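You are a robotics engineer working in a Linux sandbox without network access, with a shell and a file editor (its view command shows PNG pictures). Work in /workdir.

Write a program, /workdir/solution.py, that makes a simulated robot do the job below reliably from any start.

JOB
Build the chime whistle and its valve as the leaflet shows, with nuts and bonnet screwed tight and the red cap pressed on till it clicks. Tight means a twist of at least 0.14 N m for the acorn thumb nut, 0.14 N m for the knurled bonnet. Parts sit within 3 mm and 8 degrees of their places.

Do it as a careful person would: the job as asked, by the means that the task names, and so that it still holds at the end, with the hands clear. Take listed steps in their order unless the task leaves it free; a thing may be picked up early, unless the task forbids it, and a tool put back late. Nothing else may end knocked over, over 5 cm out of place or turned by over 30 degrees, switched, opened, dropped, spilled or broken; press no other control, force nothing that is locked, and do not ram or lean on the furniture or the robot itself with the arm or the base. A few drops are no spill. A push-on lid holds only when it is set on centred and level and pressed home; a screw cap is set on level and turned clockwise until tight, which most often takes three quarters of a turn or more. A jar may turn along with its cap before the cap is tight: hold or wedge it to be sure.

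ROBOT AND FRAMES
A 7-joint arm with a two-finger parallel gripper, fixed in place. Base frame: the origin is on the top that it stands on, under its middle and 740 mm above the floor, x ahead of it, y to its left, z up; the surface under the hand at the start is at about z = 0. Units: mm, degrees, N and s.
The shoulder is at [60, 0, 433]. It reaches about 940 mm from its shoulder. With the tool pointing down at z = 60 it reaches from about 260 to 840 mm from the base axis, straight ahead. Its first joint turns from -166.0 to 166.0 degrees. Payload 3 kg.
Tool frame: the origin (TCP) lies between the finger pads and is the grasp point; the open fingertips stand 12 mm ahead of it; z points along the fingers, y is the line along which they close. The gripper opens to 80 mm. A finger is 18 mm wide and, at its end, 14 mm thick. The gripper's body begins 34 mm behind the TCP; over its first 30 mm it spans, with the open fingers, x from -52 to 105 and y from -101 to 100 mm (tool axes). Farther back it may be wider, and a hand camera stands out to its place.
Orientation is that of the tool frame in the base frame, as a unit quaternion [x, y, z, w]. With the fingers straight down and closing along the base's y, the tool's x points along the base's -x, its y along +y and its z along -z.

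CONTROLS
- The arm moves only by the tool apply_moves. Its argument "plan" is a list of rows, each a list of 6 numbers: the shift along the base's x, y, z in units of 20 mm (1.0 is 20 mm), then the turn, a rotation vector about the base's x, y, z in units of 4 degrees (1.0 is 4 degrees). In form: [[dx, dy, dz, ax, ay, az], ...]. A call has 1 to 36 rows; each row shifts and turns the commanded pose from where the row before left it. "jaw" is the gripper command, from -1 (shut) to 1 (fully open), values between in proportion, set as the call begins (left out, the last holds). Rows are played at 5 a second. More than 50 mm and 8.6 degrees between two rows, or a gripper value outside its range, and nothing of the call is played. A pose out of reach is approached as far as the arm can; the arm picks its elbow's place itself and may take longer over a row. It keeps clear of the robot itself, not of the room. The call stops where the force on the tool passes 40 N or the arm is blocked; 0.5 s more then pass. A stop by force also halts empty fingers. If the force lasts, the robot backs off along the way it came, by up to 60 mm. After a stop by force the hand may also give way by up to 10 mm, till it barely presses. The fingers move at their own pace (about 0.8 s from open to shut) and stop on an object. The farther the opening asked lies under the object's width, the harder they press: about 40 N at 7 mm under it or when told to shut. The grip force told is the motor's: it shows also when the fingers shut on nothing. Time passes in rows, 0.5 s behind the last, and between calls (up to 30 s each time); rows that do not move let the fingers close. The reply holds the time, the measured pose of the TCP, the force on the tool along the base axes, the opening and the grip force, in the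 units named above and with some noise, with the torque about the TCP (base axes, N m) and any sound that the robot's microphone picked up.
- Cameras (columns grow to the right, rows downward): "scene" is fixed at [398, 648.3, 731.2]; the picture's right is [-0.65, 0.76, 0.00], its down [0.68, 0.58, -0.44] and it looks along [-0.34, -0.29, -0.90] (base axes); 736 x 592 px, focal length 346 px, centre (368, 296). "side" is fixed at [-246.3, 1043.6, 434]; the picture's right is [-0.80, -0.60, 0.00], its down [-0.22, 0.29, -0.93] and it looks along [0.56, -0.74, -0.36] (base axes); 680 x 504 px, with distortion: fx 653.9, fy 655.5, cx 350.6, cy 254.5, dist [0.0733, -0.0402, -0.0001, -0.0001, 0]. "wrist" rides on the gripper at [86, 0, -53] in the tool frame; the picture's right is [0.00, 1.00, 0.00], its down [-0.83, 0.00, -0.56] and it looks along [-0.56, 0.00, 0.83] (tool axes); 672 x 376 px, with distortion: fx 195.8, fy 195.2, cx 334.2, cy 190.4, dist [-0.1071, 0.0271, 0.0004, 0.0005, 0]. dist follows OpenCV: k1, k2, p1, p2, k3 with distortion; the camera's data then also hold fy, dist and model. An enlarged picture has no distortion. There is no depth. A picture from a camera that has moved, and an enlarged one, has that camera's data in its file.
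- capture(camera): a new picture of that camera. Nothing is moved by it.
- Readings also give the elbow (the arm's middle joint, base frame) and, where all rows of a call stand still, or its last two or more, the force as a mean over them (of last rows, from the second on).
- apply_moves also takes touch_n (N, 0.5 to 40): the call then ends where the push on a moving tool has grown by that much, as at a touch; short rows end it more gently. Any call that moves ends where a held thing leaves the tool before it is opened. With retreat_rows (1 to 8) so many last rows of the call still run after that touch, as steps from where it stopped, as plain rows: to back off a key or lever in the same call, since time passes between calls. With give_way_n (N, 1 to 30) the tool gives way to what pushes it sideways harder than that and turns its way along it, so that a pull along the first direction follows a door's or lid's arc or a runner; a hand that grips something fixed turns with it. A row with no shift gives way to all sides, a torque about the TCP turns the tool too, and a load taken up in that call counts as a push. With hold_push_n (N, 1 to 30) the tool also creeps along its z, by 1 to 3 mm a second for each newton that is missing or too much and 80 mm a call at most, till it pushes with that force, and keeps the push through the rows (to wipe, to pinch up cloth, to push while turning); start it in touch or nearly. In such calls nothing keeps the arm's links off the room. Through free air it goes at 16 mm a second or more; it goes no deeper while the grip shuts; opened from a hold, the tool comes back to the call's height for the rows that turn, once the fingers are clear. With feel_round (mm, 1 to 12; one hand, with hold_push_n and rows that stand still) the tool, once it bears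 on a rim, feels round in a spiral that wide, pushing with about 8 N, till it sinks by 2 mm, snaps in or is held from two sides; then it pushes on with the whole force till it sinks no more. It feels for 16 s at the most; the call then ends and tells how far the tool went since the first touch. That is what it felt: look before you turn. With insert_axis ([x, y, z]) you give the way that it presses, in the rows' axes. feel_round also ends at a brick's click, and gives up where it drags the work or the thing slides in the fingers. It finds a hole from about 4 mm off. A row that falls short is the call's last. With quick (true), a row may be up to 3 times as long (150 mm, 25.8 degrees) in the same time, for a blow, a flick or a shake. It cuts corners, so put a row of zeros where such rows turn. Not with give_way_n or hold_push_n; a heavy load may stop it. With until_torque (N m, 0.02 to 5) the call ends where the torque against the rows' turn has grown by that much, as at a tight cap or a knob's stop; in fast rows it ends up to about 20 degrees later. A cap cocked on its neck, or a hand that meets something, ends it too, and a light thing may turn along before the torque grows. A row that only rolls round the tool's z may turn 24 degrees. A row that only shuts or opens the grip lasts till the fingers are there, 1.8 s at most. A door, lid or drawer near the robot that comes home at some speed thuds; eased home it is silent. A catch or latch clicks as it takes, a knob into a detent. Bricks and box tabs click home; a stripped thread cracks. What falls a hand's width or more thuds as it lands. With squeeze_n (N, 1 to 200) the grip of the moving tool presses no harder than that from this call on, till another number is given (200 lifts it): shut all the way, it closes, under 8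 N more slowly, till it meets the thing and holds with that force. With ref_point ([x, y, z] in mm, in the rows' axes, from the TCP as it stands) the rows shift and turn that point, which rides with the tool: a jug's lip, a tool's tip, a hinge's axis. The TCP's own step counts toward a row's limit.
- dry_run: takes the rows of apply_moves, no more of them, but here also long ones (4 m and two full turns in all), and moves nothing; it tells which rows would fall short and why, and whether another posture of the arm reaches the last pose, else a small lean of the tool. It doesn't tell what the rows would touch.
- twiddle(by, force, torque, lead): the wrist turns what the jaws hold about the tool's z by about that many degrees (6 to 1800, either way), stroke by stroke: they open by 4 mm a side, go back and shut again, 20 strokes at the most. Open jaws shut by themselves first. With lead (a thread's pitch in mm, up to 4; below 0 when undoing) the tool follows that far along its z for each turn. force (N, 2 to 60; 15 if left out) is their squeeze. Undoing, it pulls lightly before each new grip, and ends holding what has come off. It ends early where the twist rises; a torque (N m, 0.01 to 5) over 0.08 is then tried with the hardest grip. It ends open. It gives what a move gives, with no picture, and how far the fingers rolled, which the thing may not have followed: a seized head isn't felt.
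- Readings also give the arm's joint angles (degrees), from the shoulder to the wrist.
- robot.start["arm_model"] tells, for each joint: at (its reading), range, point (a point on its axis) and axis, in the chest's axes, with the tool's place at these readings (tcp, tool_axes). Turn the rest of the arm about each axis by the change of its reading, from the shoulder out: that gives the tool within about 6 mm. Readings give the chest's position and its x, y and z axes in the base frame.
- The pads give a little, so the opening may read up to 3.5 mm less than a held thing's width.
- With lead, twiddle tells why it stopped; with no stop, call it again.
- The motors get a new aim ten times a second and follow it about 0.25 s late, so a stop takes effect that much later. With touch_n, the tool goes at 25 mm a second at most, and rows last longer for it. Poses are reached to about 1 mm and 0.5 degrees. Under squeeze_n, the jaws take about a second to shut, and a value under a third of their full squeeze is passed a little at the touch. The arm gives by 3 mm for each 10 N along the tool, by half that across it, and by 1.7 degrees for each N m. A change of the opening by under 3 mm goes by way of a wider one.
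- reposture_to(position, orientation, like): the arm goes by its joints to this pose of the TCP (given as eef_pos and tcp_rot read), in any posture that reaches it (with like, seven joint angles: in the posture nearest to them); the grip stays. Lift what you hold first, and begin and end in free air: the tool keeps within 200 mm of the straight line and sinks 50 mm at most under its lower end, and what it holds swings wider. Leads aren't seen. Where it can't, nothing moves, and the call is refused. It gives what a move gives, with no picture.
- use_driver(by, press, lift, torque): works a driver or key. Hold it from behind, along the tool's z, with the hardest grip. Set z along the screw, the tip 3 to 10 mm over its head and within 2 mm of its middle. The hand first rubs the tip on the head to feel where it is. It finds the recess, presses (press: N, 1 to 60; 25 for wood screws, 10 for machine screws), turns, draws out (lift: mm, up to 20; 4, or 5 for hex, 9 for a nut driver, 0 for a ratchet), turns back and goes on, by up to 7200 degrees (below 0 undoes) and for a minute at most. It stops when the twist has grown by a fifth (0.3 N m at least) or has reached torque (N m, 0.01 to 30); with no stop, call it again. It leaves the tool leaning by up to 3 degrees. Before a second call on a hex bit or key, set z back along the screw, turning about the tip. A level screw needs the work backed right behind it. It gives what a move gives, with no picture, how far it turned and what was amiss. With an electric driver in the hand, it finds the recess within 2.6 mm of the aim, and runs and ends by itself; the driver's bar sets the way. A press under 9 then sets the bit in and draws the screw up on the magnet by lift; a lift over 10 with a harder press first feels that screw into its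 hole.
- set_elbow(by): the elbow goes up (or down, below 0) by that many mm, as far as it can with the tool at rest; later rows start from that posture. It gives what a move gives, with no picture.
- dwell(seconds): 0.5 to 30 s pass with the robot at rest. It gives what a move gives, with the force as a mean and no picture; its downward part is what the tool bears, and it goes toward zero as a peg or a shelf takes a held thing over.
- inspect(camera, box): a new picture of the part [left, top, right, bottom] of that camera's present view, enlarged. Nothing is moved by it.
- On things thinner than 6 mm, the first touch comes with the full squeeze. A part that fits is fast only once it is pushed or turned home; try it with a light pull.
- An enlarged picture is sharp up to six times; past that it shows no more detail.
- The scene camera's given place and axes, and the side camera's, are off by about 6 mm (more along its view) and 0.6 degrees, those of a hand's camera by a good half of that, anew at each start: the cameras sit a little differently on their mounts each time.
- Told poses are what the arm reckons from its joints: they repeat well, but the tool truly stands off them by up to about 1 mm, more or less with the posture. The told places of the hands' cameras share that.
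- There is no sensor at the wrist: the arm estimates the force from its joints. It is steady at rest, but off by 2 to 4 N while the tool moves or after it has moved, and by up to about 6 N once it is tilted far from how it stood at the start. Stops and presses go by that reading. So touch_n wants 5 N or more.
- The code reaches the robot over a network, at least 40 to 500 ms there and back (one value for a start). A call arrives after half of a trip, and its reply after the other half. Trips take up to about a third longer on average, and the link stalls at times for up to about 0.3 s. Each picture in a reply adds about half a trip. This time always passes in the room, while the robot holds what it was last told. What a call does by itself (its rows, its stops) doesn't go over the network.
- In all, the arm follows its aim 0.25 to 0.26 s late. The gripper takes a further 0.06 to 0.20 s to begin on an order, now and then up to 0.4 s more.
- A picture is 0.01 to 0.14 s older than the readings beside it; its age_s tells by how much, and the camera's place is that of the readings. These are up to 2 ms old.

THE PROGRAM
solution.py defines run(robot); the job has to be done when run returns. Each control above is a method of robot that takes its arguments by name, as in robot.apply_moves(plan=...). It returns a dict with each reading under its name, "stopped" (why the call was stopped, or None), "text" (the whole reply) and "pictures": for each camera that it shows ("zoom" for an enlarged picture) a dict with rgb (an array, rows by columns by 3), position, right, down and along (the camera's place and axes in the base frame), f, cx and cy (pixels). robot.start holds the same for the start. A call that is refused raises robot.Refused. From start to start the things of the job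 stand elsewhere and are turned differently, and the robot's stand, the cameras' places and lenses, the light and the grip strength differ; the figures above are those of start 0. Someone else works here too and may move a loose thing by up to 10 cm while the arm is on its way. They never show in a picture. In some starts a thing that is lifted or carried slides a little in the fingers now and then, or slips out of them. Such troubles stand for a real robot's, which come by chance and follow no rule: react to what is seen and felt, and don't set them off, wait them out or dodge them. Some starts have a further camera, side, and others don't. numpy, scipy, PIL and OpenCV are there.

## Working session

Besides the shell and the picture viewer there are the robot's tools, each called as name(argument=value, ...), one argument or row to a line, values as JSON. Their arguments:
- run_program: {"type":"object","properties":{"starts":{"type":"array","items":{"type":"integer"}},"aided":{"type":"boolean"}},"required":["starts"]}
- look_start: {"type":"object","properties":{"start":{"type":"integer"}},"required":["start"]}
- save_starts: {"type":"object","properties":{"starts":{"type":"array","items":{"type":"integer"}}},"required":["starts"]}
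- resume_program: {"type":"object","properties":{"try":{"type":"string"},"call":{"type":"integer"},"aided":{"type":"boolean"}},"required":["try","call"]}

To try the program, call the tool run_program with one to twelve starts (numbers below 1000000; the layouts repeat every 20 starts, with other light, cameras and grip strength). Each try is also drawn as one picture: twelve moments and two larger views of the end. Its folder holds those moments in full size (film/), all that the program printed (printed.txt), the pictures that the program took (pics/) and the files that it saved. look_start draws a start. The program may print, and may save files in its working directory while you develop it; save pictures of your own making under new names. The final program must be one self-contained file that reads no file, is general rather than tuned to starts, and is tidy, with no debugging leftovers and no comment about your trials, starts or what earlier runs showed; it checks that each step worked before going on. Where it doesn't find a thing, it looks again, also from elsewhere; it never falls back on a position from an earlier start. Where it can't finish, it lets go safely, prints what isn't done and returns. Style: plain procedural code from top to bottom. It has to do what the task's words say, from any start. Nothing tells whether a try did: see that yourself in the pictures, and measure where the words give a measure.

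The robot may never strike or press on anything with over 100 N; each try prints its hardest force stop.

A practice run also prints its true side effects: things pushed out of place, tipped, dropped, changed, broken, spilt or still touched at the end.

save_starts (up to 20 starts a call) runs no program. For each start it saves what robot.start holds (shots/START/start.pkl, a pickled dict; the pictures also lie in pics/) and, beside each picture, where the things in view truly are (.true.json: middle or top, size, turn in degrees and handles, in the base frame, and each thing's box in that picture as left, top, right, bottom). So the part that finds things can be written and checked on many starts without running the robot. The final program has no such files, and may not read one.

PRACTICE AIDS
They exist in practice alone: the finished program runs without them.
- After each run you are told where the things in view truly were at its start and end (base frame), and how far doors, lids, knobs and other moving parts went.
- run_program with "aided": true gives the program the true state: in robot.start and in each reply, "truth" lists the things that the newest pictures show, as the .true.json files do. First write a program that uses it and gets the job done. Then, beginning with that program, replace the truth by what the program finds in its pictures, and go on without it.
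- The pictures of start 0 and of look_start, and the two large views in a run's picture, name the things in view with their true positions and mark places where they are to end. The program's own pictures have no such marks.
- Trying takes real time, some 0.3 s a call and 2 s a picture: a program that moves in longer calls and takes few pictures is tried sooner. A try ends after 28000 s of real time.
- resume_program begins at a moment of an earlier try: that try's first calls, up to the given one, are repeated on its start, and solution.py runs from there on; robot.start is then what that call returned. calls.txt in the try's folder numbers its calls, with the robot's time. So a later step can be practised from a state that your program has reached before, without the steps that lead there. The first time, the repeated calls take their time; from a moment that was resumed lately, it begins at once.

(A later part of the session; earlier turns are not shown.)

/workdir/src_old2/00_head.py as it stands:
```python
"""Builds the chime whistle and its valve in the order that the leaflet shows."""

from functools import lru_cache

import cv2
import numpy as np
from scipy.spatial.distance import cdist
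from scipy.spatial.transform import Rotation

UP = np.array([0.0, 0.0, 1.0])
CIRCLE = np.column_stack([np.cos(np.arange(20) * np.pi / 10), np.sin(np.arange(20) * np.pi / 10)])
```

```bash
cd /workdir; ls; wc -l src/*.py; cat src/80_screw.py
```

```text
__pycache__
build.sh
core.py
cores
dev
mk.sh
mont.py
pics
runs
shots
solution.py
src
src_old1
src_old2
start0
    11 src/00_head.py
    58 src/10_shapes.py
    47 src/12_fixtures.py
    19 src/15_hand.py
   105 src/20_geom.py
   219 src/30_camera.py
    30 src/32_colour.py
    37 src/35_models.py
    74 src/40_arm.py
   102 src/42_room.py
    97 src/45_furniture.py
   182 src/47_parts.py
   187 src/50_motion.py
   164 src/55_survey.py
   225 src/60_plan.py
   177 src/65_take.py
   121 src/70_fit.py
    90 src/80_screw.py
    82 src/90_run.py
  2027 total
# ---------------------------------------------------------------- screwing and pressing

def sweep(cell, centre, angle, sink=0.0, rate=24, **options):
    """Turns the hand clockwise about the vertical line through a centre. Tells how far it went."""
    p, R = cell['aim']
    count = int(np.ceil(abs(angle) / min(rate, 24 if R[2, 2] < -0.9995 and np.linalg.norm((p - centre)[:2]) < 0.01 else 8)))
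    places = [swung(p, R, centre, angle * share)[0] - sink * share * UP for share in np.linspace(0, 1, count + 1)]
    twist = R[:, 2] if R[2, 2] < -0.9995 else -UP
    rows = [np.append(shift / 20, twist * angle / count / 4).tolist() for shift in np.diff(places, axis=0)]
    reply = send(cell, 'apply_moves', plan=[[0.0] * 6] * ('jaw' in options) + rows, **options)
    turned = -spin_of(cell['R'] @ swung(p, R, centre, angle / 2)[1].T)[2] + angle / 2
    q, S = swung(p, R, centre, turned if reply['stopped'] else angle)
    cell['aim'] = q - sink * UP * (not reply['stopped']), S
    return turned, reply['stopped']


def start_thread(cell, step):
    """Gives the held part its first turn on the thread, pressing lightly."""
    p, R = cell['p'] - 1.2 * UP, upright_frame(cell['held'], heading(np.cross(UP, cell['R'][:, 1])))
    centre = p + R @ cell['held']['foot']
    slide(cell, p, R, rest=0)
    angle = turning_room(room_of(cell), p, R, centre, cell['held']['width'] + 8, cell['joints'], 1)[0]
    if angle > 0:
        sweep(cell, centre, min(angle, 200 if R[2, 2] < -0.95 else 90), rate=8 if R[2, 2] < -0.95 else 4)


def tighten(cell, step):
    """Screws a started nut or bonnet down, stroke by stroke, until it is tight."""
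    width = SHAPES[step['name']]['grips'][0][1]
    built = cell['built'].pop()
    try:
        plan = plan_strokes(cell, step)
    finally:
        cell['built'].append(built)
    if plan is None or plan['span'] < 20:
        raise Trouble(f"there is no room to turn the {step['name']}")
    (p, R), centre, span = plan['pose'], plan['centre'], plan['span']
    cell['tried'].append((p, R))
    travel(cell, p + 50 * UP, R, plan['posture'], opening=plan['opening'] + 6)
    if track_manifold(cell) > 3:
        raise Trouble('the manifold has moved')
    shift = placed(cell['manifold'], step['over']) * [1, 1, 0] - centre * [1, 1, 0]
    p, centre = p + shift, centre + shift
    go(cell, p + 28 * UP, R, rest=0, jaw=plan['opening'] / 40 - 1)
    go(cell, p, speed=25, touch_n=10)
    total, stiff = 0.0, 0
    while stiff < 3 and total < 11 * 360:
        turned, stopped = sweep(cell, centre, min(span, 60 if stiff else span), span / 360 * (not stiff), 8 if stiff else 24,
                                jaw=-1, squeeze_n=SQUEEZE[step['name']], until_torque=0.33 if stiff == 2 else 0.2)
        if not -3.5 < cell['opening'] - width < 2.5:
            cell['lost'] = cell['built'].pop()['name'], centre
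            raise Trouble(f"the {step['name']} is not between the fingers")
        total += turned
        stiff = stiff + 1 if stiff == 2 or stopped and (stiff == 0 or turned < 45) else 0
        sweep(cell, centre, -turned if stopped else -min(span, round(turned / 5) * 5), cell['aim'][0][2] - p[2], jaw=plan['opening'] / 40 - 1, squeeze_n=200)
        if np.linalg.norm(cell['p'] - p) > 1.5 or np.trace(R.T @ cell['R']) < 2.998:
            go(cell, p, R, rest=0)
        cell['aim'] = p, R
    rise(cell, 180)
    if not seated(cell, step, step['tight']):
        cell['lost'] = cell['built'].pop()['name'], centre
        raise Trouble(f"the {step['name']} is not down on its seat")
    enter_built(cell, step, step['tight'])


def press_home(cell, step):
    """Presses the cap down with the shut fingertips until it clicks."""
    room, ways = room_of(cell), []
    top = placed(cell['manifold'], step['over']) * [1, 1, 0] + (step['home'] + SHAPES['cap']['height'] + 12) * UP
    for R in tool_frame(np.arange(0, 360, 20)):
        found = posture_for(room, top, R, cell['joints'], 0.01, [top + 30 * UP])
        if found and hand_clearance(room_of(dict(cell, built=cell['built'][:-1])), top - 8 * UP, R, 6) > 0:
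            ways.append((found[1] + tried_before(cell, top, R), R, found[0]))
    if not ways:
        raise Trouble('there is no room to press the cap')
    _, R, posture = min(ways, key=lambda way: way[0])
    cell['tried'].append((top, R))
    travel(cell, top + 30 * UP, R, posture, opening=0)
    if track_manifold(cell) > 2:
        raise Trouble('the manifold has moved')
    for force in (25, 31):
        if not cell['clicked']:
            go(cell, top + 10 * UP, rest=2)
            slide(cell, top - 16 * UP, speed=10, touch_n=force)
    rise(cell, 170)
    if not seated(cell, step, step['home']):
        cell['lost'] = cell['built'].pop()['name'], top
        raise Trouble('the cap is not on its stem')
    if not cell['clicked']:
        raise Trouble('the cap has not clicked')
```

```bash
cd /workdir; cat src/00_head.py src/12_fixtures.py src/50_motion.py
```

```text
"""Builds the chime whistle and its valve in the order that the leaflet shows."""

from functools import lru_cache, reduce

import cv2
import numpy as np
from scipy.spatial.distance import cdist
from scipy.spatial.transform import Rotation

UP = np.array([0.0, 0.0, 1.0])
CIRCLE = np.column_stack([np.cos(np.arange(20) * np.pi / 10), np.sin(np.arange(20) * np.pi / 10)])
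SIZES = ('small', 'middle', 'large')
STUDS = {'small': (-92.0, 0, 113.0), 'middle': (-36.0, 0, 126.4), 'large': (26.0, 0, 140.0)}
VALVE = np.array([92.0, 0, 64.0])
PLATE = np.array([(-124.5, -44.6, 0), (124.5, 44.6, 11.7)])
BAR = np.array([(-111.8, -13.2, 11.7), (109.3, 13.2, 31.8)])
FITTINGS = [(turned([(0, 0), (3, 0), (3, z - 34), (1.6, z - 32), (0, z - 32)], [(0, z, 3)], 'steel'), np.array([x, 0, 32.0]))
            for x, _, z in STUDS.values()]
FITTINGS.append((turned([(0, 0), (12, 0), (12, 24.5), (9, 24.5), (9, 31), (8, 32), (6.7, 32), (6.7, 12), (0, 12)],
                        [(0, 24.5, 12), (24.5, 32, 9)], 'copper'), VALVE - 32 * UP))
STAND = np.array([(-220, -135, 55), (155, 225, 102)], float)
BOARD = np.array([(-150, -110, 0), (150, 110, 10)], float)
PEGS = np.array([(x, y) for x in (-100, 100) for y in (-72, 0, 72)] + [(0, -55), (0, 55)], float)
LEAFLET = np.array([(0, -205, 0), (0, 205, 306)], float)
LEAFLET_LEAN = 27.0
EASEL = np.array([(60, -211, 0), (220, 211, 120)], float)
WALL = 220.0
MAP_STEP = 5.0
MAP = np.dstack(np.meshgrid(np.arange(-500, 1000, MAP_STEP), np.arange(-950, 950, MAP_STEP)))


def step(title, name, onto, bare, entry, inside, home, drop=0.0, push=12, **more):
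    """A step of the leaflet. The part goes onto something of which the top bare mm can be seen. Entry,
    inside and home are heights of its foot: as it meets that, as it is surely on, and as it sits.
    It is pushed on with up to push N and may be let go up to drop mm short of home."""
    over = onto[1] + onto[0]['height'] * UP
    return dict(title=title, name=name, onto=onto, over=over, bare=bare, entry=entry, inside=inside, home=home, drop=drop, push=push, **more)


def leaflet_steps():
    studs = [(size, stud, STUDS[size][2]) for size, stud in zip(SIZES, FITTINGS)]
    steps = [step(f'{size} chamber', f'{size} chamber', stud, 20, tip, tip - 8, 31.8, 66) for size, stud, tip in studs]
    steps += [step(f'{size} spindle', f'{size} spindle', stud, 20, tip, tip - 8, 44.2, 20) for size, stud, tip in studs]
    for size, stud, tip in studs:
        entry = tip + 3 - SHAPES[f'{size} bell']['height']
        steps.append(step(f'{size} bell', f'{size} bell', stud, 10, entry, entry - 5, 61.0, 2))
    for size, stud, tip in studs:
        tight = 61.0 + SHAPES[f'{size} bell']['height']
        steps.append(step(f'nut on the {size} bell', 'nut', stud, 6, tip, tip + 2, tip - 1.5, tight=tight, grip=(15,)))
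    spring, plunger = SHAPES['spring'], SHAPES['plunger']
    return steps + [
        step('spring', 'spring', FITTINGS[3], 8, 64, 59, 44, 10),
        step('plunger', 'plunger', (spring, VALVE - 20 * UP), 6, 74, 70, 65.5),
        step('bonnet', 'bonnet', (plunger, VALVE + 2 * UP), 18, 86, 62.7, 60.3, tight=56.5, grip=(27, 30, 33, 35, 37)),
        step('red cap', 'cap', (plunger, VALVE + 2 * UP), 14, 110, 105, 101.5, push=18)]


STEPS = leaflet_steps()
# ---------------------------------------------------------------- moving and looking

class Trouble(Exception):
    """A step did not go as planned."""


class NoWay(Trouble):
    """No way was found for a move, and nothing has moved."""


def note(cell, reply):
    cell['p'], cell['R'] = np.array(reply['eef_pos'], float), Rotation.from_quat(reply['tcp_rot']).as_matrix()
    cell['joints'], cell['opening'] = np.array(reply['joint angles'], float), reply['opening']
    cell['aim'], cell['gripping'] = (cell['p'], cell['R']), reply['grasp_force'] > 5


def send(cell, control, **arguments):
    """Calls a control, takes its readings in, and notices when a held part has gone."""
    reply = getattr(cell['robot'], control)(**arguments)
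    cell['clicked'] |= any(sound in str(reply.get('heard')) for sound in ('snap', 'click'))
    if 'eef_pos' in reply:
        note(cell, reply)
        hold = cell['held']
        if hold is not None and cell['opening'] < 1.5:
            cell['held'], cell['lost'] = None, (hold['name'], cell['p'])
            raise Trouble(f"the {hold['name']} slipped out of the fingers")
        if hold is not None and not hold.get('unsure') and abs(cell['opening'] - hold['gap']) > 2.5:
            hold['unsure'] = True
            raise Trouble(f"the {hold['name']} has shifted in the fingers")
    return reply


def slide(cell, p, R=None, speed=120.0, rest=1, **options):
    """Moves the tool along a straight line, at about speed mm/s, and lets it come to rest."""
    start, start_R = cell['aim']
    R = start_R if R is None else R
    shift, twist = p - start, spin_of(R @ start_R.T)
    count = int(np.clip(np.ceil(max(np.linalg.norm(shift) * 5 / speed, np.linalg.norm(twist) / 8)), 1, 36 - rest))
    row = np.concatenate([shift / 20, twist / 4]) / count
    reply = send(cell, 'apply_moves', plan=[row.tolist()] * count + [[0.0] * 6] * rest, **options)
    if not reply['stopped'] and np.linalg.norm(cell['p'] - p) < 5:
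        cell['aim'] = p, R
    elif "row's line" in (reply['stopped'] or ''):
        cell['aim'] = start + unit(shift) * np.dot(cell['p'] - start, unit(shift)), R
    return reply


def go(cell, p, R=None, speed=120.0, **options):
    """A straight move through free air that has to arrive."""
    reply = slide(cell, p, R, speed, **options)
    if reply['stopped'] or np.linalg.norm(cell['p'] - p) > 3:
        raise Trouble(f"a move fell short ({reply['stopped']})")


def set_jaws(cell, opening, **options):
    return slide(cell, *cell['aim'], rest=0, jaw=float(np.clip(opening / 40 - 1, -1, 1)), **options)


def carried(cell, p, R):
    return np.zeros((0, 3)) if cell['held'] is None else p + surface(cell['held']) @ R.T


def lowest(cell, p, R):
    """The height of the lowest point of the hand and of what it holds."""
    return np.vstack([p + hand_model(80)[1] @ R.T, carried(cell, p, R)])[:, 2].min()


def pose_is_clear(cell, room, p, R, margin):
    load = carried(cell, p, R)[::5]
    if len(load) and min(block_distance(room, load).min(), cdist(load, room[1][::3]).min(initial=99)) < margin:
        return False
    return hand_clearance(room, p, R, cell['opening']) > margin


def sweep_is_clear(cell, room, first, last, floor=100, margin=14):
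    """Whether the hand stays above a floor, and all stays clear, as the joints go from one posture to another."""
    postures = np.linspace(first, last, int(np.abs(last - first).max() / min(5, margin / 2)) + 3)
    origins, frames = forward(postures)
    return arm_clearance(room, postures).min() > 0 and all(
        lowest(cell, p, R) > floor and pose_is_clear(cell, room, p, R, margin) for p, R in zip(origins[1:, -1], frames[1:, -1]))


def raised(cell, room, p, R, posture, height):
    """A place in the open from which nothing of the hand hangs below height, reached from p on a free line,
    and the posture there; or None."""
    rise = height - lowest(cell, p, R)
    if rise < 10 and pose_is_clear(cell, room, p, R, 16):
        return p, posture
    inward = heading(SHOULDER - p)
    for slant, side in [(0, 0)] + [(slant, side) for slant in (22, 48) for side in (180, 0, 120, -120, 60, -60)]:
        top = p + max(rise, 40) * pointing(inward + side, slant) / np.cos(np.radians(slant))
        after = posture_after(room, posture, top, R) if pose_is_clear(cell, room, top, R, 16) else None
        if after is not None and after[3] > 28 and all(pose_is_clear(cell, room, q, R, 0) for q in np.linspace(p, top, 6)[1:]):
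            return top, after
    return None


def freed(cell, room, p, R, posture, height):
    """As raised, but where no straight line will do, gives no place and a posture to go to by the joints."""
    found = raised(cell, room, p, R, posture, height)
    if found is None and pose_is_clear(cell, room, p, R, 6):
        others = posture + np.random.default_rng(0).normal(size=(2000, 7)) * [22, 14, 22, 12, 25, 18, 25]
        others = others[np.all((others > LIMITS[:, 0]) & (others < LIMITS[:, 1]), 1)]
        places, frames = (column[:, -1] for column in forward(others))
        up = places[:, 2] + (hand_model(80)[1] @ frames[:, 2].T).min(0) > height + 15
        for k in np.flatnonzero(up)[np.argsort(np.linalg.norm(others[up] - posture, axis=1))[:30]]:
            if (lowest(cell, places[k], frames[k]) > height and pose_is_clear(cell, room, places[k], frames[k], 16)
                    and sweep_is_clear(cell, room, posture, others[k], lowest(cell, p, R) - 3, 6)):
                return None, others[k]
    return found


def swing(cell, posture):
    """Goes to a posture by the joints, in stretches that stay close to the way that was checked."""
    first = cell['joints']
    done, stretch = 0.0, 1 / max(1, np.ceil(np.max(np.abs(posture - first) / [65, 50, 70, 50, 90, 70, 200])))
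    while done < 0.999:
        like = first + min(done + stretch, 1) * (posture - first)
        origins, frames = forward(like)
        try:
            reply = send(cell, 'reposture_to', position=origins[-1].tolist(), like=like.tolist(),
                         orientation=Rotation.from_matrix(frames[-1]).as_quat().tolist())
        except cell['robot'].Refused:
            if stretch * np.abs(posture - first).max() > 12:
                stretch /= 2
                continue
            reply = slide(cell, origins[-1], frames[-1], rest=0)
        if reply['stopped']:
            raise Trouble(f"the arm was stopped ({reply['stopped']})")
        done, cell['aim'] = done + stretch, (origins[-1], frames[-1])


def route(cell, room, p, R, posture):
    """A way by the joints from a place above the hand to one above a pose: both places and the postures on it."""
    for lifted in (raised, freed):
        starts, ends = ([found for height in (110, 180, 250, 330) if (found := lifted(cell, room, *pose, height))]
                        for pose in ((cell['p'], cell['R'], cell['joints']), (p, R, posture)))
        for shares in ((), (0.5,), (0.1, 0.9), (0, 1)):
            for k in range(max(len(starts), len(ends)) if starts and ends else 0):
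                (start, first), (end, last) = starts[min(k, len(starts) - 1)], ends[min(k, len(ends) - 1)]
                stops = [first] + [TUCKED + (first + share * (last - first)) * [1, 0, 0, 0, 0, 0, 1] for share in shares] + [last]
                if all(sweep_is_clear(cell, room, a, b) for a, b in zip(stops, stops[1:])):
                    return start, end, stops[start is not None:] + [posture] * (end is None)
    raise NoWay('no free way there')


def travel(cell, p, R, posture, rest=2, opening=None):
    """Goes up, across above everything, and down to a pose in free air, setting the fingers at the last."""
    room = room_of(cell)
    jaws = {} if opening is None else dict(jaw=opening / 40 - 1)
    if np.trace(R.T @ cell['R']) > 2.9 and np.linalg.norm(p - cell['p']) < 120:
        after = posture_after(room, cell['joints'], p, R)
        if after is not None and np.abs(posture - after).max() < 12 and all(
                pose_is_clear(cell, room, q, R, 8) for q in np.linspace(cell['p'], p, 6)[1:]):
            return go(cell, p, R, speed=160, rest=2, **jaws)
    start, end, stops = route(cell, room, p, R, posture)
    if start is not None and np.linalg.norm(start - cell['p']) > 5:
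        slide(cell, start, speed=160, rest=0)
    for stop in stops:
        swing(cell, stop)
    if rest or end is not None and np.linalg.norm(end - p) > 5:
        go(cell, p, R, speed=160, rest=rest, **jaws)


def camera_at(cell, p, R):
    """The wrist camera as it would stand with the tool at a pose."""
    offset, axes = cell['mount']
    return correct(dict(cell['lens'], told_p=p + R @ offset, told_R=axes @ R.T, tool=(p, R, cell['opening'])), cell['error'])


def photograph(cell, box=None):
    if box is None:
        view = as_view(send(cell, 'capture', camera='wrist')['pictures']['wrist'])
    else:
        view = as_view(send(cell, 'inspect', camera='wrist', box=[int(round(v)) for v in box])['pictures']['zoom'])
    offset, axes = cell['mount']
    R = view['told_R'].T @ axes
    view['tool'] = (view['told_p'] - R @ offset, R, cell['opening'])
    return correct(view, cell['error'])


def look_at(cell, points, pad):
    """An enlarged picture from the wrist of the points and pad mm around them."""
    pixels = project(camera_at(cell, cell['p'], cell['R']), (points[:, None] + pad * np.vstack([np.eye(3), -np.eye(3)])).reshape(-1, 3))
    size = np.array(cell['lens']['rgb'].shape[1::-1])
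    low = np.clip(pixels.min(0), 0, size - 40)
    return photograph(cell, [*low, *np.clip(pixels.max(0), low + 40, size)])
```

```bash
cd /workdir; cat src/10_shapes.py src/15_hand.py src/40_arm.py src/42_room.py
```

```text
# ---------------------------------------------------------------- the kit

def turned(profile, pieces, colour, filled=0.9, crisp=1.0, sway=0.7, **more):
    """A lathe-turned part. The profile runs (radius, height) from the foot up the outside and back
    down the inside; pieces are the height ranges in which the outside is convex."""
    profile = np.array(profile, float)
    along = np.roll(profile, -1, 0) - profile
    normal = np.column_stack([along[:, 1], -along[:, 0]]) / np.linalg.norm(along, axis=1)[:, None]
    radius, height = profile.max(0)
    solid = np.zeros((int(height * 10) + 3, int(radius * 10) + 3), np.uint8)
    cv2.fillPoly(solid, [np.rint(profile * 10 + [0, 1]).astype(np.int32)], 1)
    solid = cv2.erode(solid, np.ones((3, 3), np.uint8))
    outside = profile[:np.flatnonzero(profile[:, 1] == height)[0] + 1]
    rings = []
    for low, high, widest in pieces:
        ring = outside[(outside[:, 1] >= low) & (outside[:, 1] <= high) & (outside[:, 0] <= widest)]
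        rings.append(np.vstack([np.column_stack([r * CIRCLE, np.full(len(CIRCLE), h)]) for r, h in ring]))
    sharp = (normal * np.roll(normal, 1, 0)).sum(1) < 0.8
    skin = [a + (b - a) * share for a, b in zip(outside, outside[1:])
            for share in np.linspace(0, 1, int(np.linalg.norm(b - a) / 6) + 1, endpoint=False)] + [outside[-1]]
    skin = np.array([(r * x, r * y, h) for r, h in skin for x, y in CIRCLE[::1 if r > 7 else 2]])
    return dict(profile=profile, normal=normal, sharp=sharp & (profile[:, 0] > 0.5), solid=solid, rings=rings, skin=skin,
                radius=radius, height=height, colour=colour, filled=filled, crisp=crisp, sway=sway, **more)


def chamber(r):
    profile = [(3.5, 0), (8, 0), (8, 2), (4 + 0.52 * r, 6.6), (r, 11.5), (r, 21), (r - 2, 21), (r - 2, 12), (3.5, 12)]
    return turned(profile, [(0, 21, r)], 'brass', kind='chamber', grips=[(h, 2 * r) for h in (16.5, 13, 9)],
                  rest=93 - np.degrees(np.arctan2(r - 8, 11.5)), sway=6)


def spindle(r, h):
    profile = [(3.5, 0), (6.5, 0), (6.5, 6.5), (r, 6.5), (r, 9.5), (6.5, 9.5), (6.5, h), (3.5, h)]
    return turned(profile, [(0, h, 6.5), (6.5, 9.5, r)], 'brass', kind='spindle', grips=[(h - 12, 13), (h - 24, 13)],
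                  rest=90 + np.degrees(np.arctan2(r - 6.5, h - 9.5)))


def bell(r, h):
    profile = [(r - 1.5, 0), (r, 0), (r, h - 7.5), (r + 0.4, h - 6.5), (r - 0.2, h - 5.5), (r - 0.3, h - 3), (r - 1.3, h - 1.2),
               (r - 3, h - 0.3), (r - 5, h), (3.5, h), (3.5, h - 3), (r - 1.5, h - 3)]
    return turned(profile, [(0, h, r + 1)], 'brass', kind='bell', grips=[(z, 2 * r) for z in (h - 15, h - 24, 14)], rest=90)


SHAPES = {
    'small chamber': chamber(13), 'middle chamber': chamber(16), 'large chamber': chamber(19),
    'small spindle': spindle(10.5, 57), 'middle spindle': spindle(13.5, 70), 'large spindle': spindle(16.5, 84),
    'small bell': bell(13, 45), 'middle bell': bell(16, 58), 'large bell': bell(19, 72),
    'nut': turned([(3.3, 0), (10.1, 0), (10.1, 10), (9, 11), (5.5, 11), (3.6, 13), (5.2, 14.8), (6, 17), (5.6, 19.5),
                   (3.8, 22.3), (0.6, 25), (0, 25), (0, 10), (3.3, 10)],
                  [(0, 11, 11), (13, 25, 7)], 'brass', kind='nut', grips=[(6, 20.2), (8, 20.2), (10.3, 20.2)], rest=117, sway=3),
    'spring': turned([(4.5, 0), (5.75, 0), (5.75, 30), (4.5, 30)], [(0, 30, 6)], 'steel', 0.7, kind='spring', grips=[(24, 11.5)], rest=90),
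    'plunger': turned([(0, 0), (3, 0), (4, 1), (4, 9), (6.3, 9), (6.3, 18), (3, 18), (3, 43.5), (2.5, 44), (0, 44)],
                      [(0, 9, 4), (9, 18, 7), (18, 44, 3)], 'steel', 0.35, 0.72, kind='plunger', grips=[(33, 6), (14, 12.4)], rest=97),
    'bonnet': turned([(9.2, 0), (13, 0), (13, 30), (10.5, 33), (3.5, 33), (3.5, 24), (9.2, 24)],
                     [(0, 33, 13)], 'brass', kind='bonnet', grips=[(25, 26), (29, 26), (12, 26)], rest=90),
    'cap': turned([(3, 0), (11, 0), (11, 11), (10, 13), (7, 14.5), (0.1, 15), (0, 15), (0, 9), (3, 9)],
                  [(0, 15, 11)], 'red', kind='cap', grips=[(7, 22), (10, 22), (4, 22)], rest=90, sway=6),
}
EDGE_CONTRAST = 0.012
HOVER = 65.0
FINE_SPANS = (1.5, 1, 0.7, 0.5, 0.3, 0.25)
SQUEEZE = {'nut': 28, 'bonnet': 24}
COLOURS = {'brass': (7, 61), 'red': (7, 33), 'steel': (3, 23)}  # the least and the greatest width of a part's patch
TILE = (174, 35, 494, 215)
SURE, DOUBTFUL = 0.55, 0.25


def hand_boxes(opening):
    """The hand as boxes in the tool frame: fingers first, then body, camera and wrist."""
    gap = opening / 2
    boxes = []
    for x, inner, outer, back, front in ((9, 0, 14, -10, 12), (10, 7, 21, -22, -10), (10.5, 12, 26.5, -34, -22)):
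        boxes += [((-x, gap + inner, back), (x, gap + outer, front)), ((-x, -gap - outer, back), (x, -gap - inner, front))]
    boxes += [((-21, -102, -70), (21, 102, -34)), ((-32, -104, -128), (32, 104, -62)), ((-53, -18, -88), (-20, 18, -41)),
              ((72, -15, -90), (113, 15, -46)), ((30, -7, -102), (80, 7, -66)), ((-46, -46, -260), (46, 46, -104)),
              ((-72, -90, -150), (72, 0, -104))]
    return np.array(boxes, float)
# ---------------------------------------------------------------- the arm and the room around it

SHOULDER = np.array([60.0, 0.0, 433.0])
LIMITS = np.array([[-161, 161], [-97, 97], [-161, 161], [8, 171.5], [-161, 161], [-30, 177], [-205, 115]], float)
SENSES = np.array([1, 1, 1, -1, 1, -1, 1])
LINKS = np.array([(0, 0, 0), (0, 0, -90), (0, 316, 90), (82.5, 0, 90), (-82.5, 384, -90), (0, 0, 90), (88, 0, 90)])
FLANGE = 207.0
TUCKED = np.array([0, -25, 0, 145, 0, 60, 0.0])
SWIVELS = 90 * np.linspace(-1, 1, 91) * np.abs(np.linspace(-1, 1, 91)) ** 1.2
ARM_BALLS = np.array([(2, 0, 0, -70, 65), (2, 82, 40, 0, 65), (3, 0, 0, 40, 65), (4, 0, 0, -240, 62), (4, 0, 35, -165, 55),
                      (4, 0, 80, -85, 42), (4, 0, 70, 0, 62), (5, 0, 0, 0, 58), (5, 88, 35, 0, 56), (5, 88, -25, 0, 52)])



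def forward(joints):
    """Origins and axes of the seven links and of the tool, for rows of joint readings."""
    turns = turn(0, LINKS[:, 2]) @ turn(2, np.asarray(joints, float) * SENSES + [0, 0, 0, 0, 0, 180, 180])
    p, R, points, frames = SHOULDER, np.eye(3), [], []
    for k, (a, d, _) in enumerate(LINKS):
        p, R = p + a * R[..., 0], R @ turns[..., k, :, :]
        p = p + d * R[..., 2]
        points.append(p)
        frames.append(R)
    return np.stack(points + [p + FLANGE * R[..., 2]], -2), np.stack(frames + [R], -3)


def track(posture, p, R):
    """The postures that the arm passes on a straight move to a tool pose; None if a joint would meet its stop."""
    origins, frames = forward(posture)
    start, start_R = origins[-1], frames[-1]
    low, high = np.minimum(LIMITS[:, 0], posture) - 0.8, np.maximum(LIMITS[:, 1], posture) + 0.8
    twist, postures = spin_of(R @ start_R.T), []
    count = int(max(np.linalg.norm(p - start) / 11, np.linalg.norm(twist) / 4)) + 1
    for share in np.minimum(np.arange(1, count + 2) / count, 1):
        axes = frames[:7, :, 2] * SENSES[:, None]
        jacobian = np.vstack([np.cross(axes, origins[-1] - origins[:7]).T, 300 * axes.T])
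        error = np.append(start + share * (p - start) - origins[-1], 300 * np.radians(spin_of(spin(share * twist) @ start_R @ frames[-1].T)))
        change = np.degrees(jacobian.T @ np.linalg.solve(jacobian @ jacobian.T + np.eye(6), error))
        posture = posture + change
        if np.abs(change).max() > 13 or np.any((posture < low) | (posture > high)):
            return None
        origins, frames = forward(posture)
        postures.append(posture)
    return np.array(postures)


def inverse(p, R):
    """The postures that reach a tool pose, for a range of angles of the last joint."""
    last = (np.append(SWIVELS, SWIVELS + 180) - heading(R.T @ (p - SHOULDER)) + 225) % 360 - 225
    R6 = R @ turn(2, -(last + 180)) @ turn(0, -90)
    wrist = p - FLANGE * R[:, 2] - 88 * R6[..., 0]
    back = np.einsum('nji,nj->ni', R6, SHOULDER - wrist)
    upper, lower = np.hypot(316, 82.5), np.hypot(384, 82.5)
    with np.errstate(invalid='ignore'):
        inner = np.arccos((upper ** 2 + lower ** 2 - (back ** 2).sum(1)) / (2 * upper * lower))
        q4 = inner - np.arctan2(82.5, 316) - np.arctan2(82.5, 384) - np.pi
        across = 82.5 - 82.5 * np.cos(q4) - 316 * np.sin(q4)
        along = -384 + 82.5 * np.sin(q4) - 316 * np.cos(q4)
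        spread = np.arccos(along / np.hypot(back[:, 0], back[:, 1]))
    found = []
    for side in (1, -1):
        q6 = np.arctan2(back[:, 0], back[:, 1]) + side * spread
        R5 = R6 @ turn(2, -np.degrees(q6)) @ turn(0, -90)
        local = np.einsum('nji,nj->ni', R5, SHOULDER - wrist)
        q5 = np.arctan2(-local[:, 1] * np.sign(across), local[:, 0] * np.sign(across))
        R3 = R5 @ turn(2, -np.degrees(q5)) @ turn(0, 90) @ turn(2, -np.degrees(q4)) @ turn(0, -90)
        for flip in (1, -1):
            q1 = np.arctan2(flip * R3[:, 1, 2], flip * R3[:, 0, 2])
            q2 = flip * np.arccos(np.clip(R3[:, 2, 2], -1, 1))
            q3 = np.arctan2(flip * R3[:, 2, 1], -flip * R3[:, 2, 0])
            q = np.degrees(np.stack([q1, q2, q3, -q4, q5, np.pi - q6], 1))
            found.append(np.column_stack([(q + 180) % 360 - 180, last]))
    found = np.vstack(found)
    return found[np.all((found > LIMITS[:, 0]) & (found < LIMITS[:, 1]), 1)]
def surface(part):
    """Points on the outside of a part, in the frame that its foot and axis are given in."""
    return part['foot'] + SHAPES[part['name']]['skin'] @ frame_about(part['axis']).T


def middle(part):
    return part['foot'] + part['axis'] * SHAPES[part['name']]['height'] / 2


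def room_of(cell, without=None, pegs=True):
    """What the robot must keep off: big things as blocks, small things as points."""
    blocks = [(np.zeros(3), np.eye(3), np.array([(-3000, -3000, -500), (3000, 3000, 0.3)])), (np.zeros(3), np.eye(3), STAND)]
    points = [np.zeros((0, 3))] + [surface(part) for part in cell['loose'] if part is not without]
    if cell['wall'] is not None:
        blocks.append((placed(cell['wall'], np.zeros(3)), turn(2, cell['wall'][2]), np.array([(-12, -3000, 0), (3000, 3000, 3000)])))
    if cell['leaflet'] is not None:
        origin, R = placed(cell['leaflet'], np.zeros(3)), turn(2, cell['leaflet'][2])
        blocks.append((origin, R @ turn(1, LEAFLET_LEAN), LEAFLET + [(-6, -6, 0), (60, 6, 8)]))
        blocks.append((origin, R, EASEL))
    for board in cell['boards']:
        blocks.append((placed(board, np.zeros(3)), turn(2, board[2]), BOARD))
        points += [placed(board, [(x + dx, y + dy, z) for x, y in PEGS for dx, dy in 4 * CIRCLE[::5] for z in (16, 23, 30)])] * pegs
    if cell['manifold'] is not None:
        pose = cell['manifold']
        blocks += [(placed(pose, np.zeros(3)), turn(2, pose[2]), box) for box in (PLATE, BAR + [(0, 0, 0), (17, 0, 0)])]
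        points += [placed(pose, foot + shape['skin']) for shape, foot in FITTINGS]
        points += [placed(pose, surface(part)) for part in cell['built']]
    return [np.array(column, float) for column in zip(*blocks)], np.vstack(points)


def block_distance(room, points):
    origins, frames, boxes = room[0]
    return box_distance((points - origins[:, None]) @ frames, boxes[:, :1], boxes[:, 1:]).min(0)


@lru_cache(maxsize=None)
def hand_model(opening):
    """The hand's boxes, with a margin on all but the fingers, and points along their edges."""
    boxes = hand_boxes(opening)
    boxes[6:] += [[-1.5], [1.5]]
    points = [box_edges(low, high, step=6 if k < 6 else 22)[0] for k, (low, high) in enumerate(boxes)]
    return boxes, np.vstack(points + [corners(low, high) for low, high in boxes])


def hand_clearance(room, p, R, opening):
    """How far the hand stays from the room and from the robot's own column, up to 25 mm."""
    boxes, skin = hand_model(int(np.ceil(opening)))
    skin = p + skin @ R.T
    origins, frames, blocks = room[0]
    close = box_distance(((p - 120 * R[:, 2] - origins)[:, None] @ frames)[:, 0], blocks[:, 0], blocks[:, 1]) < 185
    gaps = [block_distance([(origins[close], frames[close], blocks[close])], skin).min()] if close.any() else []
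    gaps.append(np.maximum(np.hypot(skin[:, 0] - SHOULDER[0], skin[:, 1]) - 85, skin[:, 2] - 520).min())
    near = room[1] @ R - p @ R
    near = near[(near[:, 2] < 35) & (near[:, 0] > -80) & (near[:, 0] < 135) & (np.abs(near[:, 1]) < 125)]
    return min(*gaps, box_distance(near, boxes[:, :1], boxes[:, 1:]).min(initial=25))


def arm_clearance(room, postures):
    """How far the arm above the hand stays from the room, for rows of joint readings."""
    origins, frames = forward(postures)
    link = ARM_BALLS[:, 0]
    balls = origins[:, link] + np.einsum('nbij,bj->nbi', frames[:, link], ARM_BALLS[:, 1:4])
    gap = block_distance(room, balls.reshape(-1, 3)).reshape(balls.shape[:2])
    gap[:, 6:] = np.minimum(gap, np.maximum(np.linalg.norm((balls - SHOULDER)[..., :2], axis=2) - 85, balls[..., 2] - 520))[:, 6:]
    low = balls[..., 2] < 260
    if low.any() and len(room[1]):
        gap[low] = np.minimum(gap[low], np.linalg.norm(balls[low][:, None] - room[1][::7], axis=2).min(1))
    return (gap - ARM_BALLS[:, 4]).min(1) - 8


def strain(postures):
    """How awkward postures are: twisted, near a joint's stop or nearly stretched out."""
    slack = np.minimum(postures - LIMITS[:, 0], LIMITS[:, 1] - postures)
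    return (np.abs(postures[:, 2]) / 40 + np.abs(postures[:, 4]) / 70 + ((np.maximum(8 - slack, 0) / 5.5) ** 2).sum(1)
            + (np.maximum(48 - postures[:, 3], 0) / 7) ** 2 + np.maximum(np.abs(postures[:, 0]) - 115, 0) / 10)


def posture_after(room, posture, p, R):
    """The posture that a straight move ends in; None if the arm cannot make it or does not stay clear."""
    postures = track(posture, p, R)
    return None if postures is None or arm_clearance(room, postures[::-4]).min() < 0 else postures[-1]


def posture_for(room, p, R, near, weight=0.002, onward=()):
    """The easiest posture that keeps the arm clear, and its cost; or None. With places onward, the tool
    must be able to go on to them in straight moves, and the posture given is that at the last of them."""
    postures = inverse(p, R)
    if len(postures) == 0 or len(onward) and len(inverse(onward[-1], R)) == 0:
        return None
    cost = strain(postures) + weight * np.abs(postures - near).sum(1)
    for _ in range(7):
        first, least = postures[cost.argmin()], cost.min()
        posture = first if arm_clearance(room, first[None])[0] > 0 else None
        for place in onward:
            posture = posture if posture is None else posture_after(room, posture, place, R)
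        if posture is not None:
            return posture, least + max(0, np.diff(strain(np.array([first, posture])))[0]) / 2
        other = np.abs(postures - first).max(1) > 18
        postures, cost = postures[other], cost[other]
        if len(cost) == 0:
            break
    return None
```

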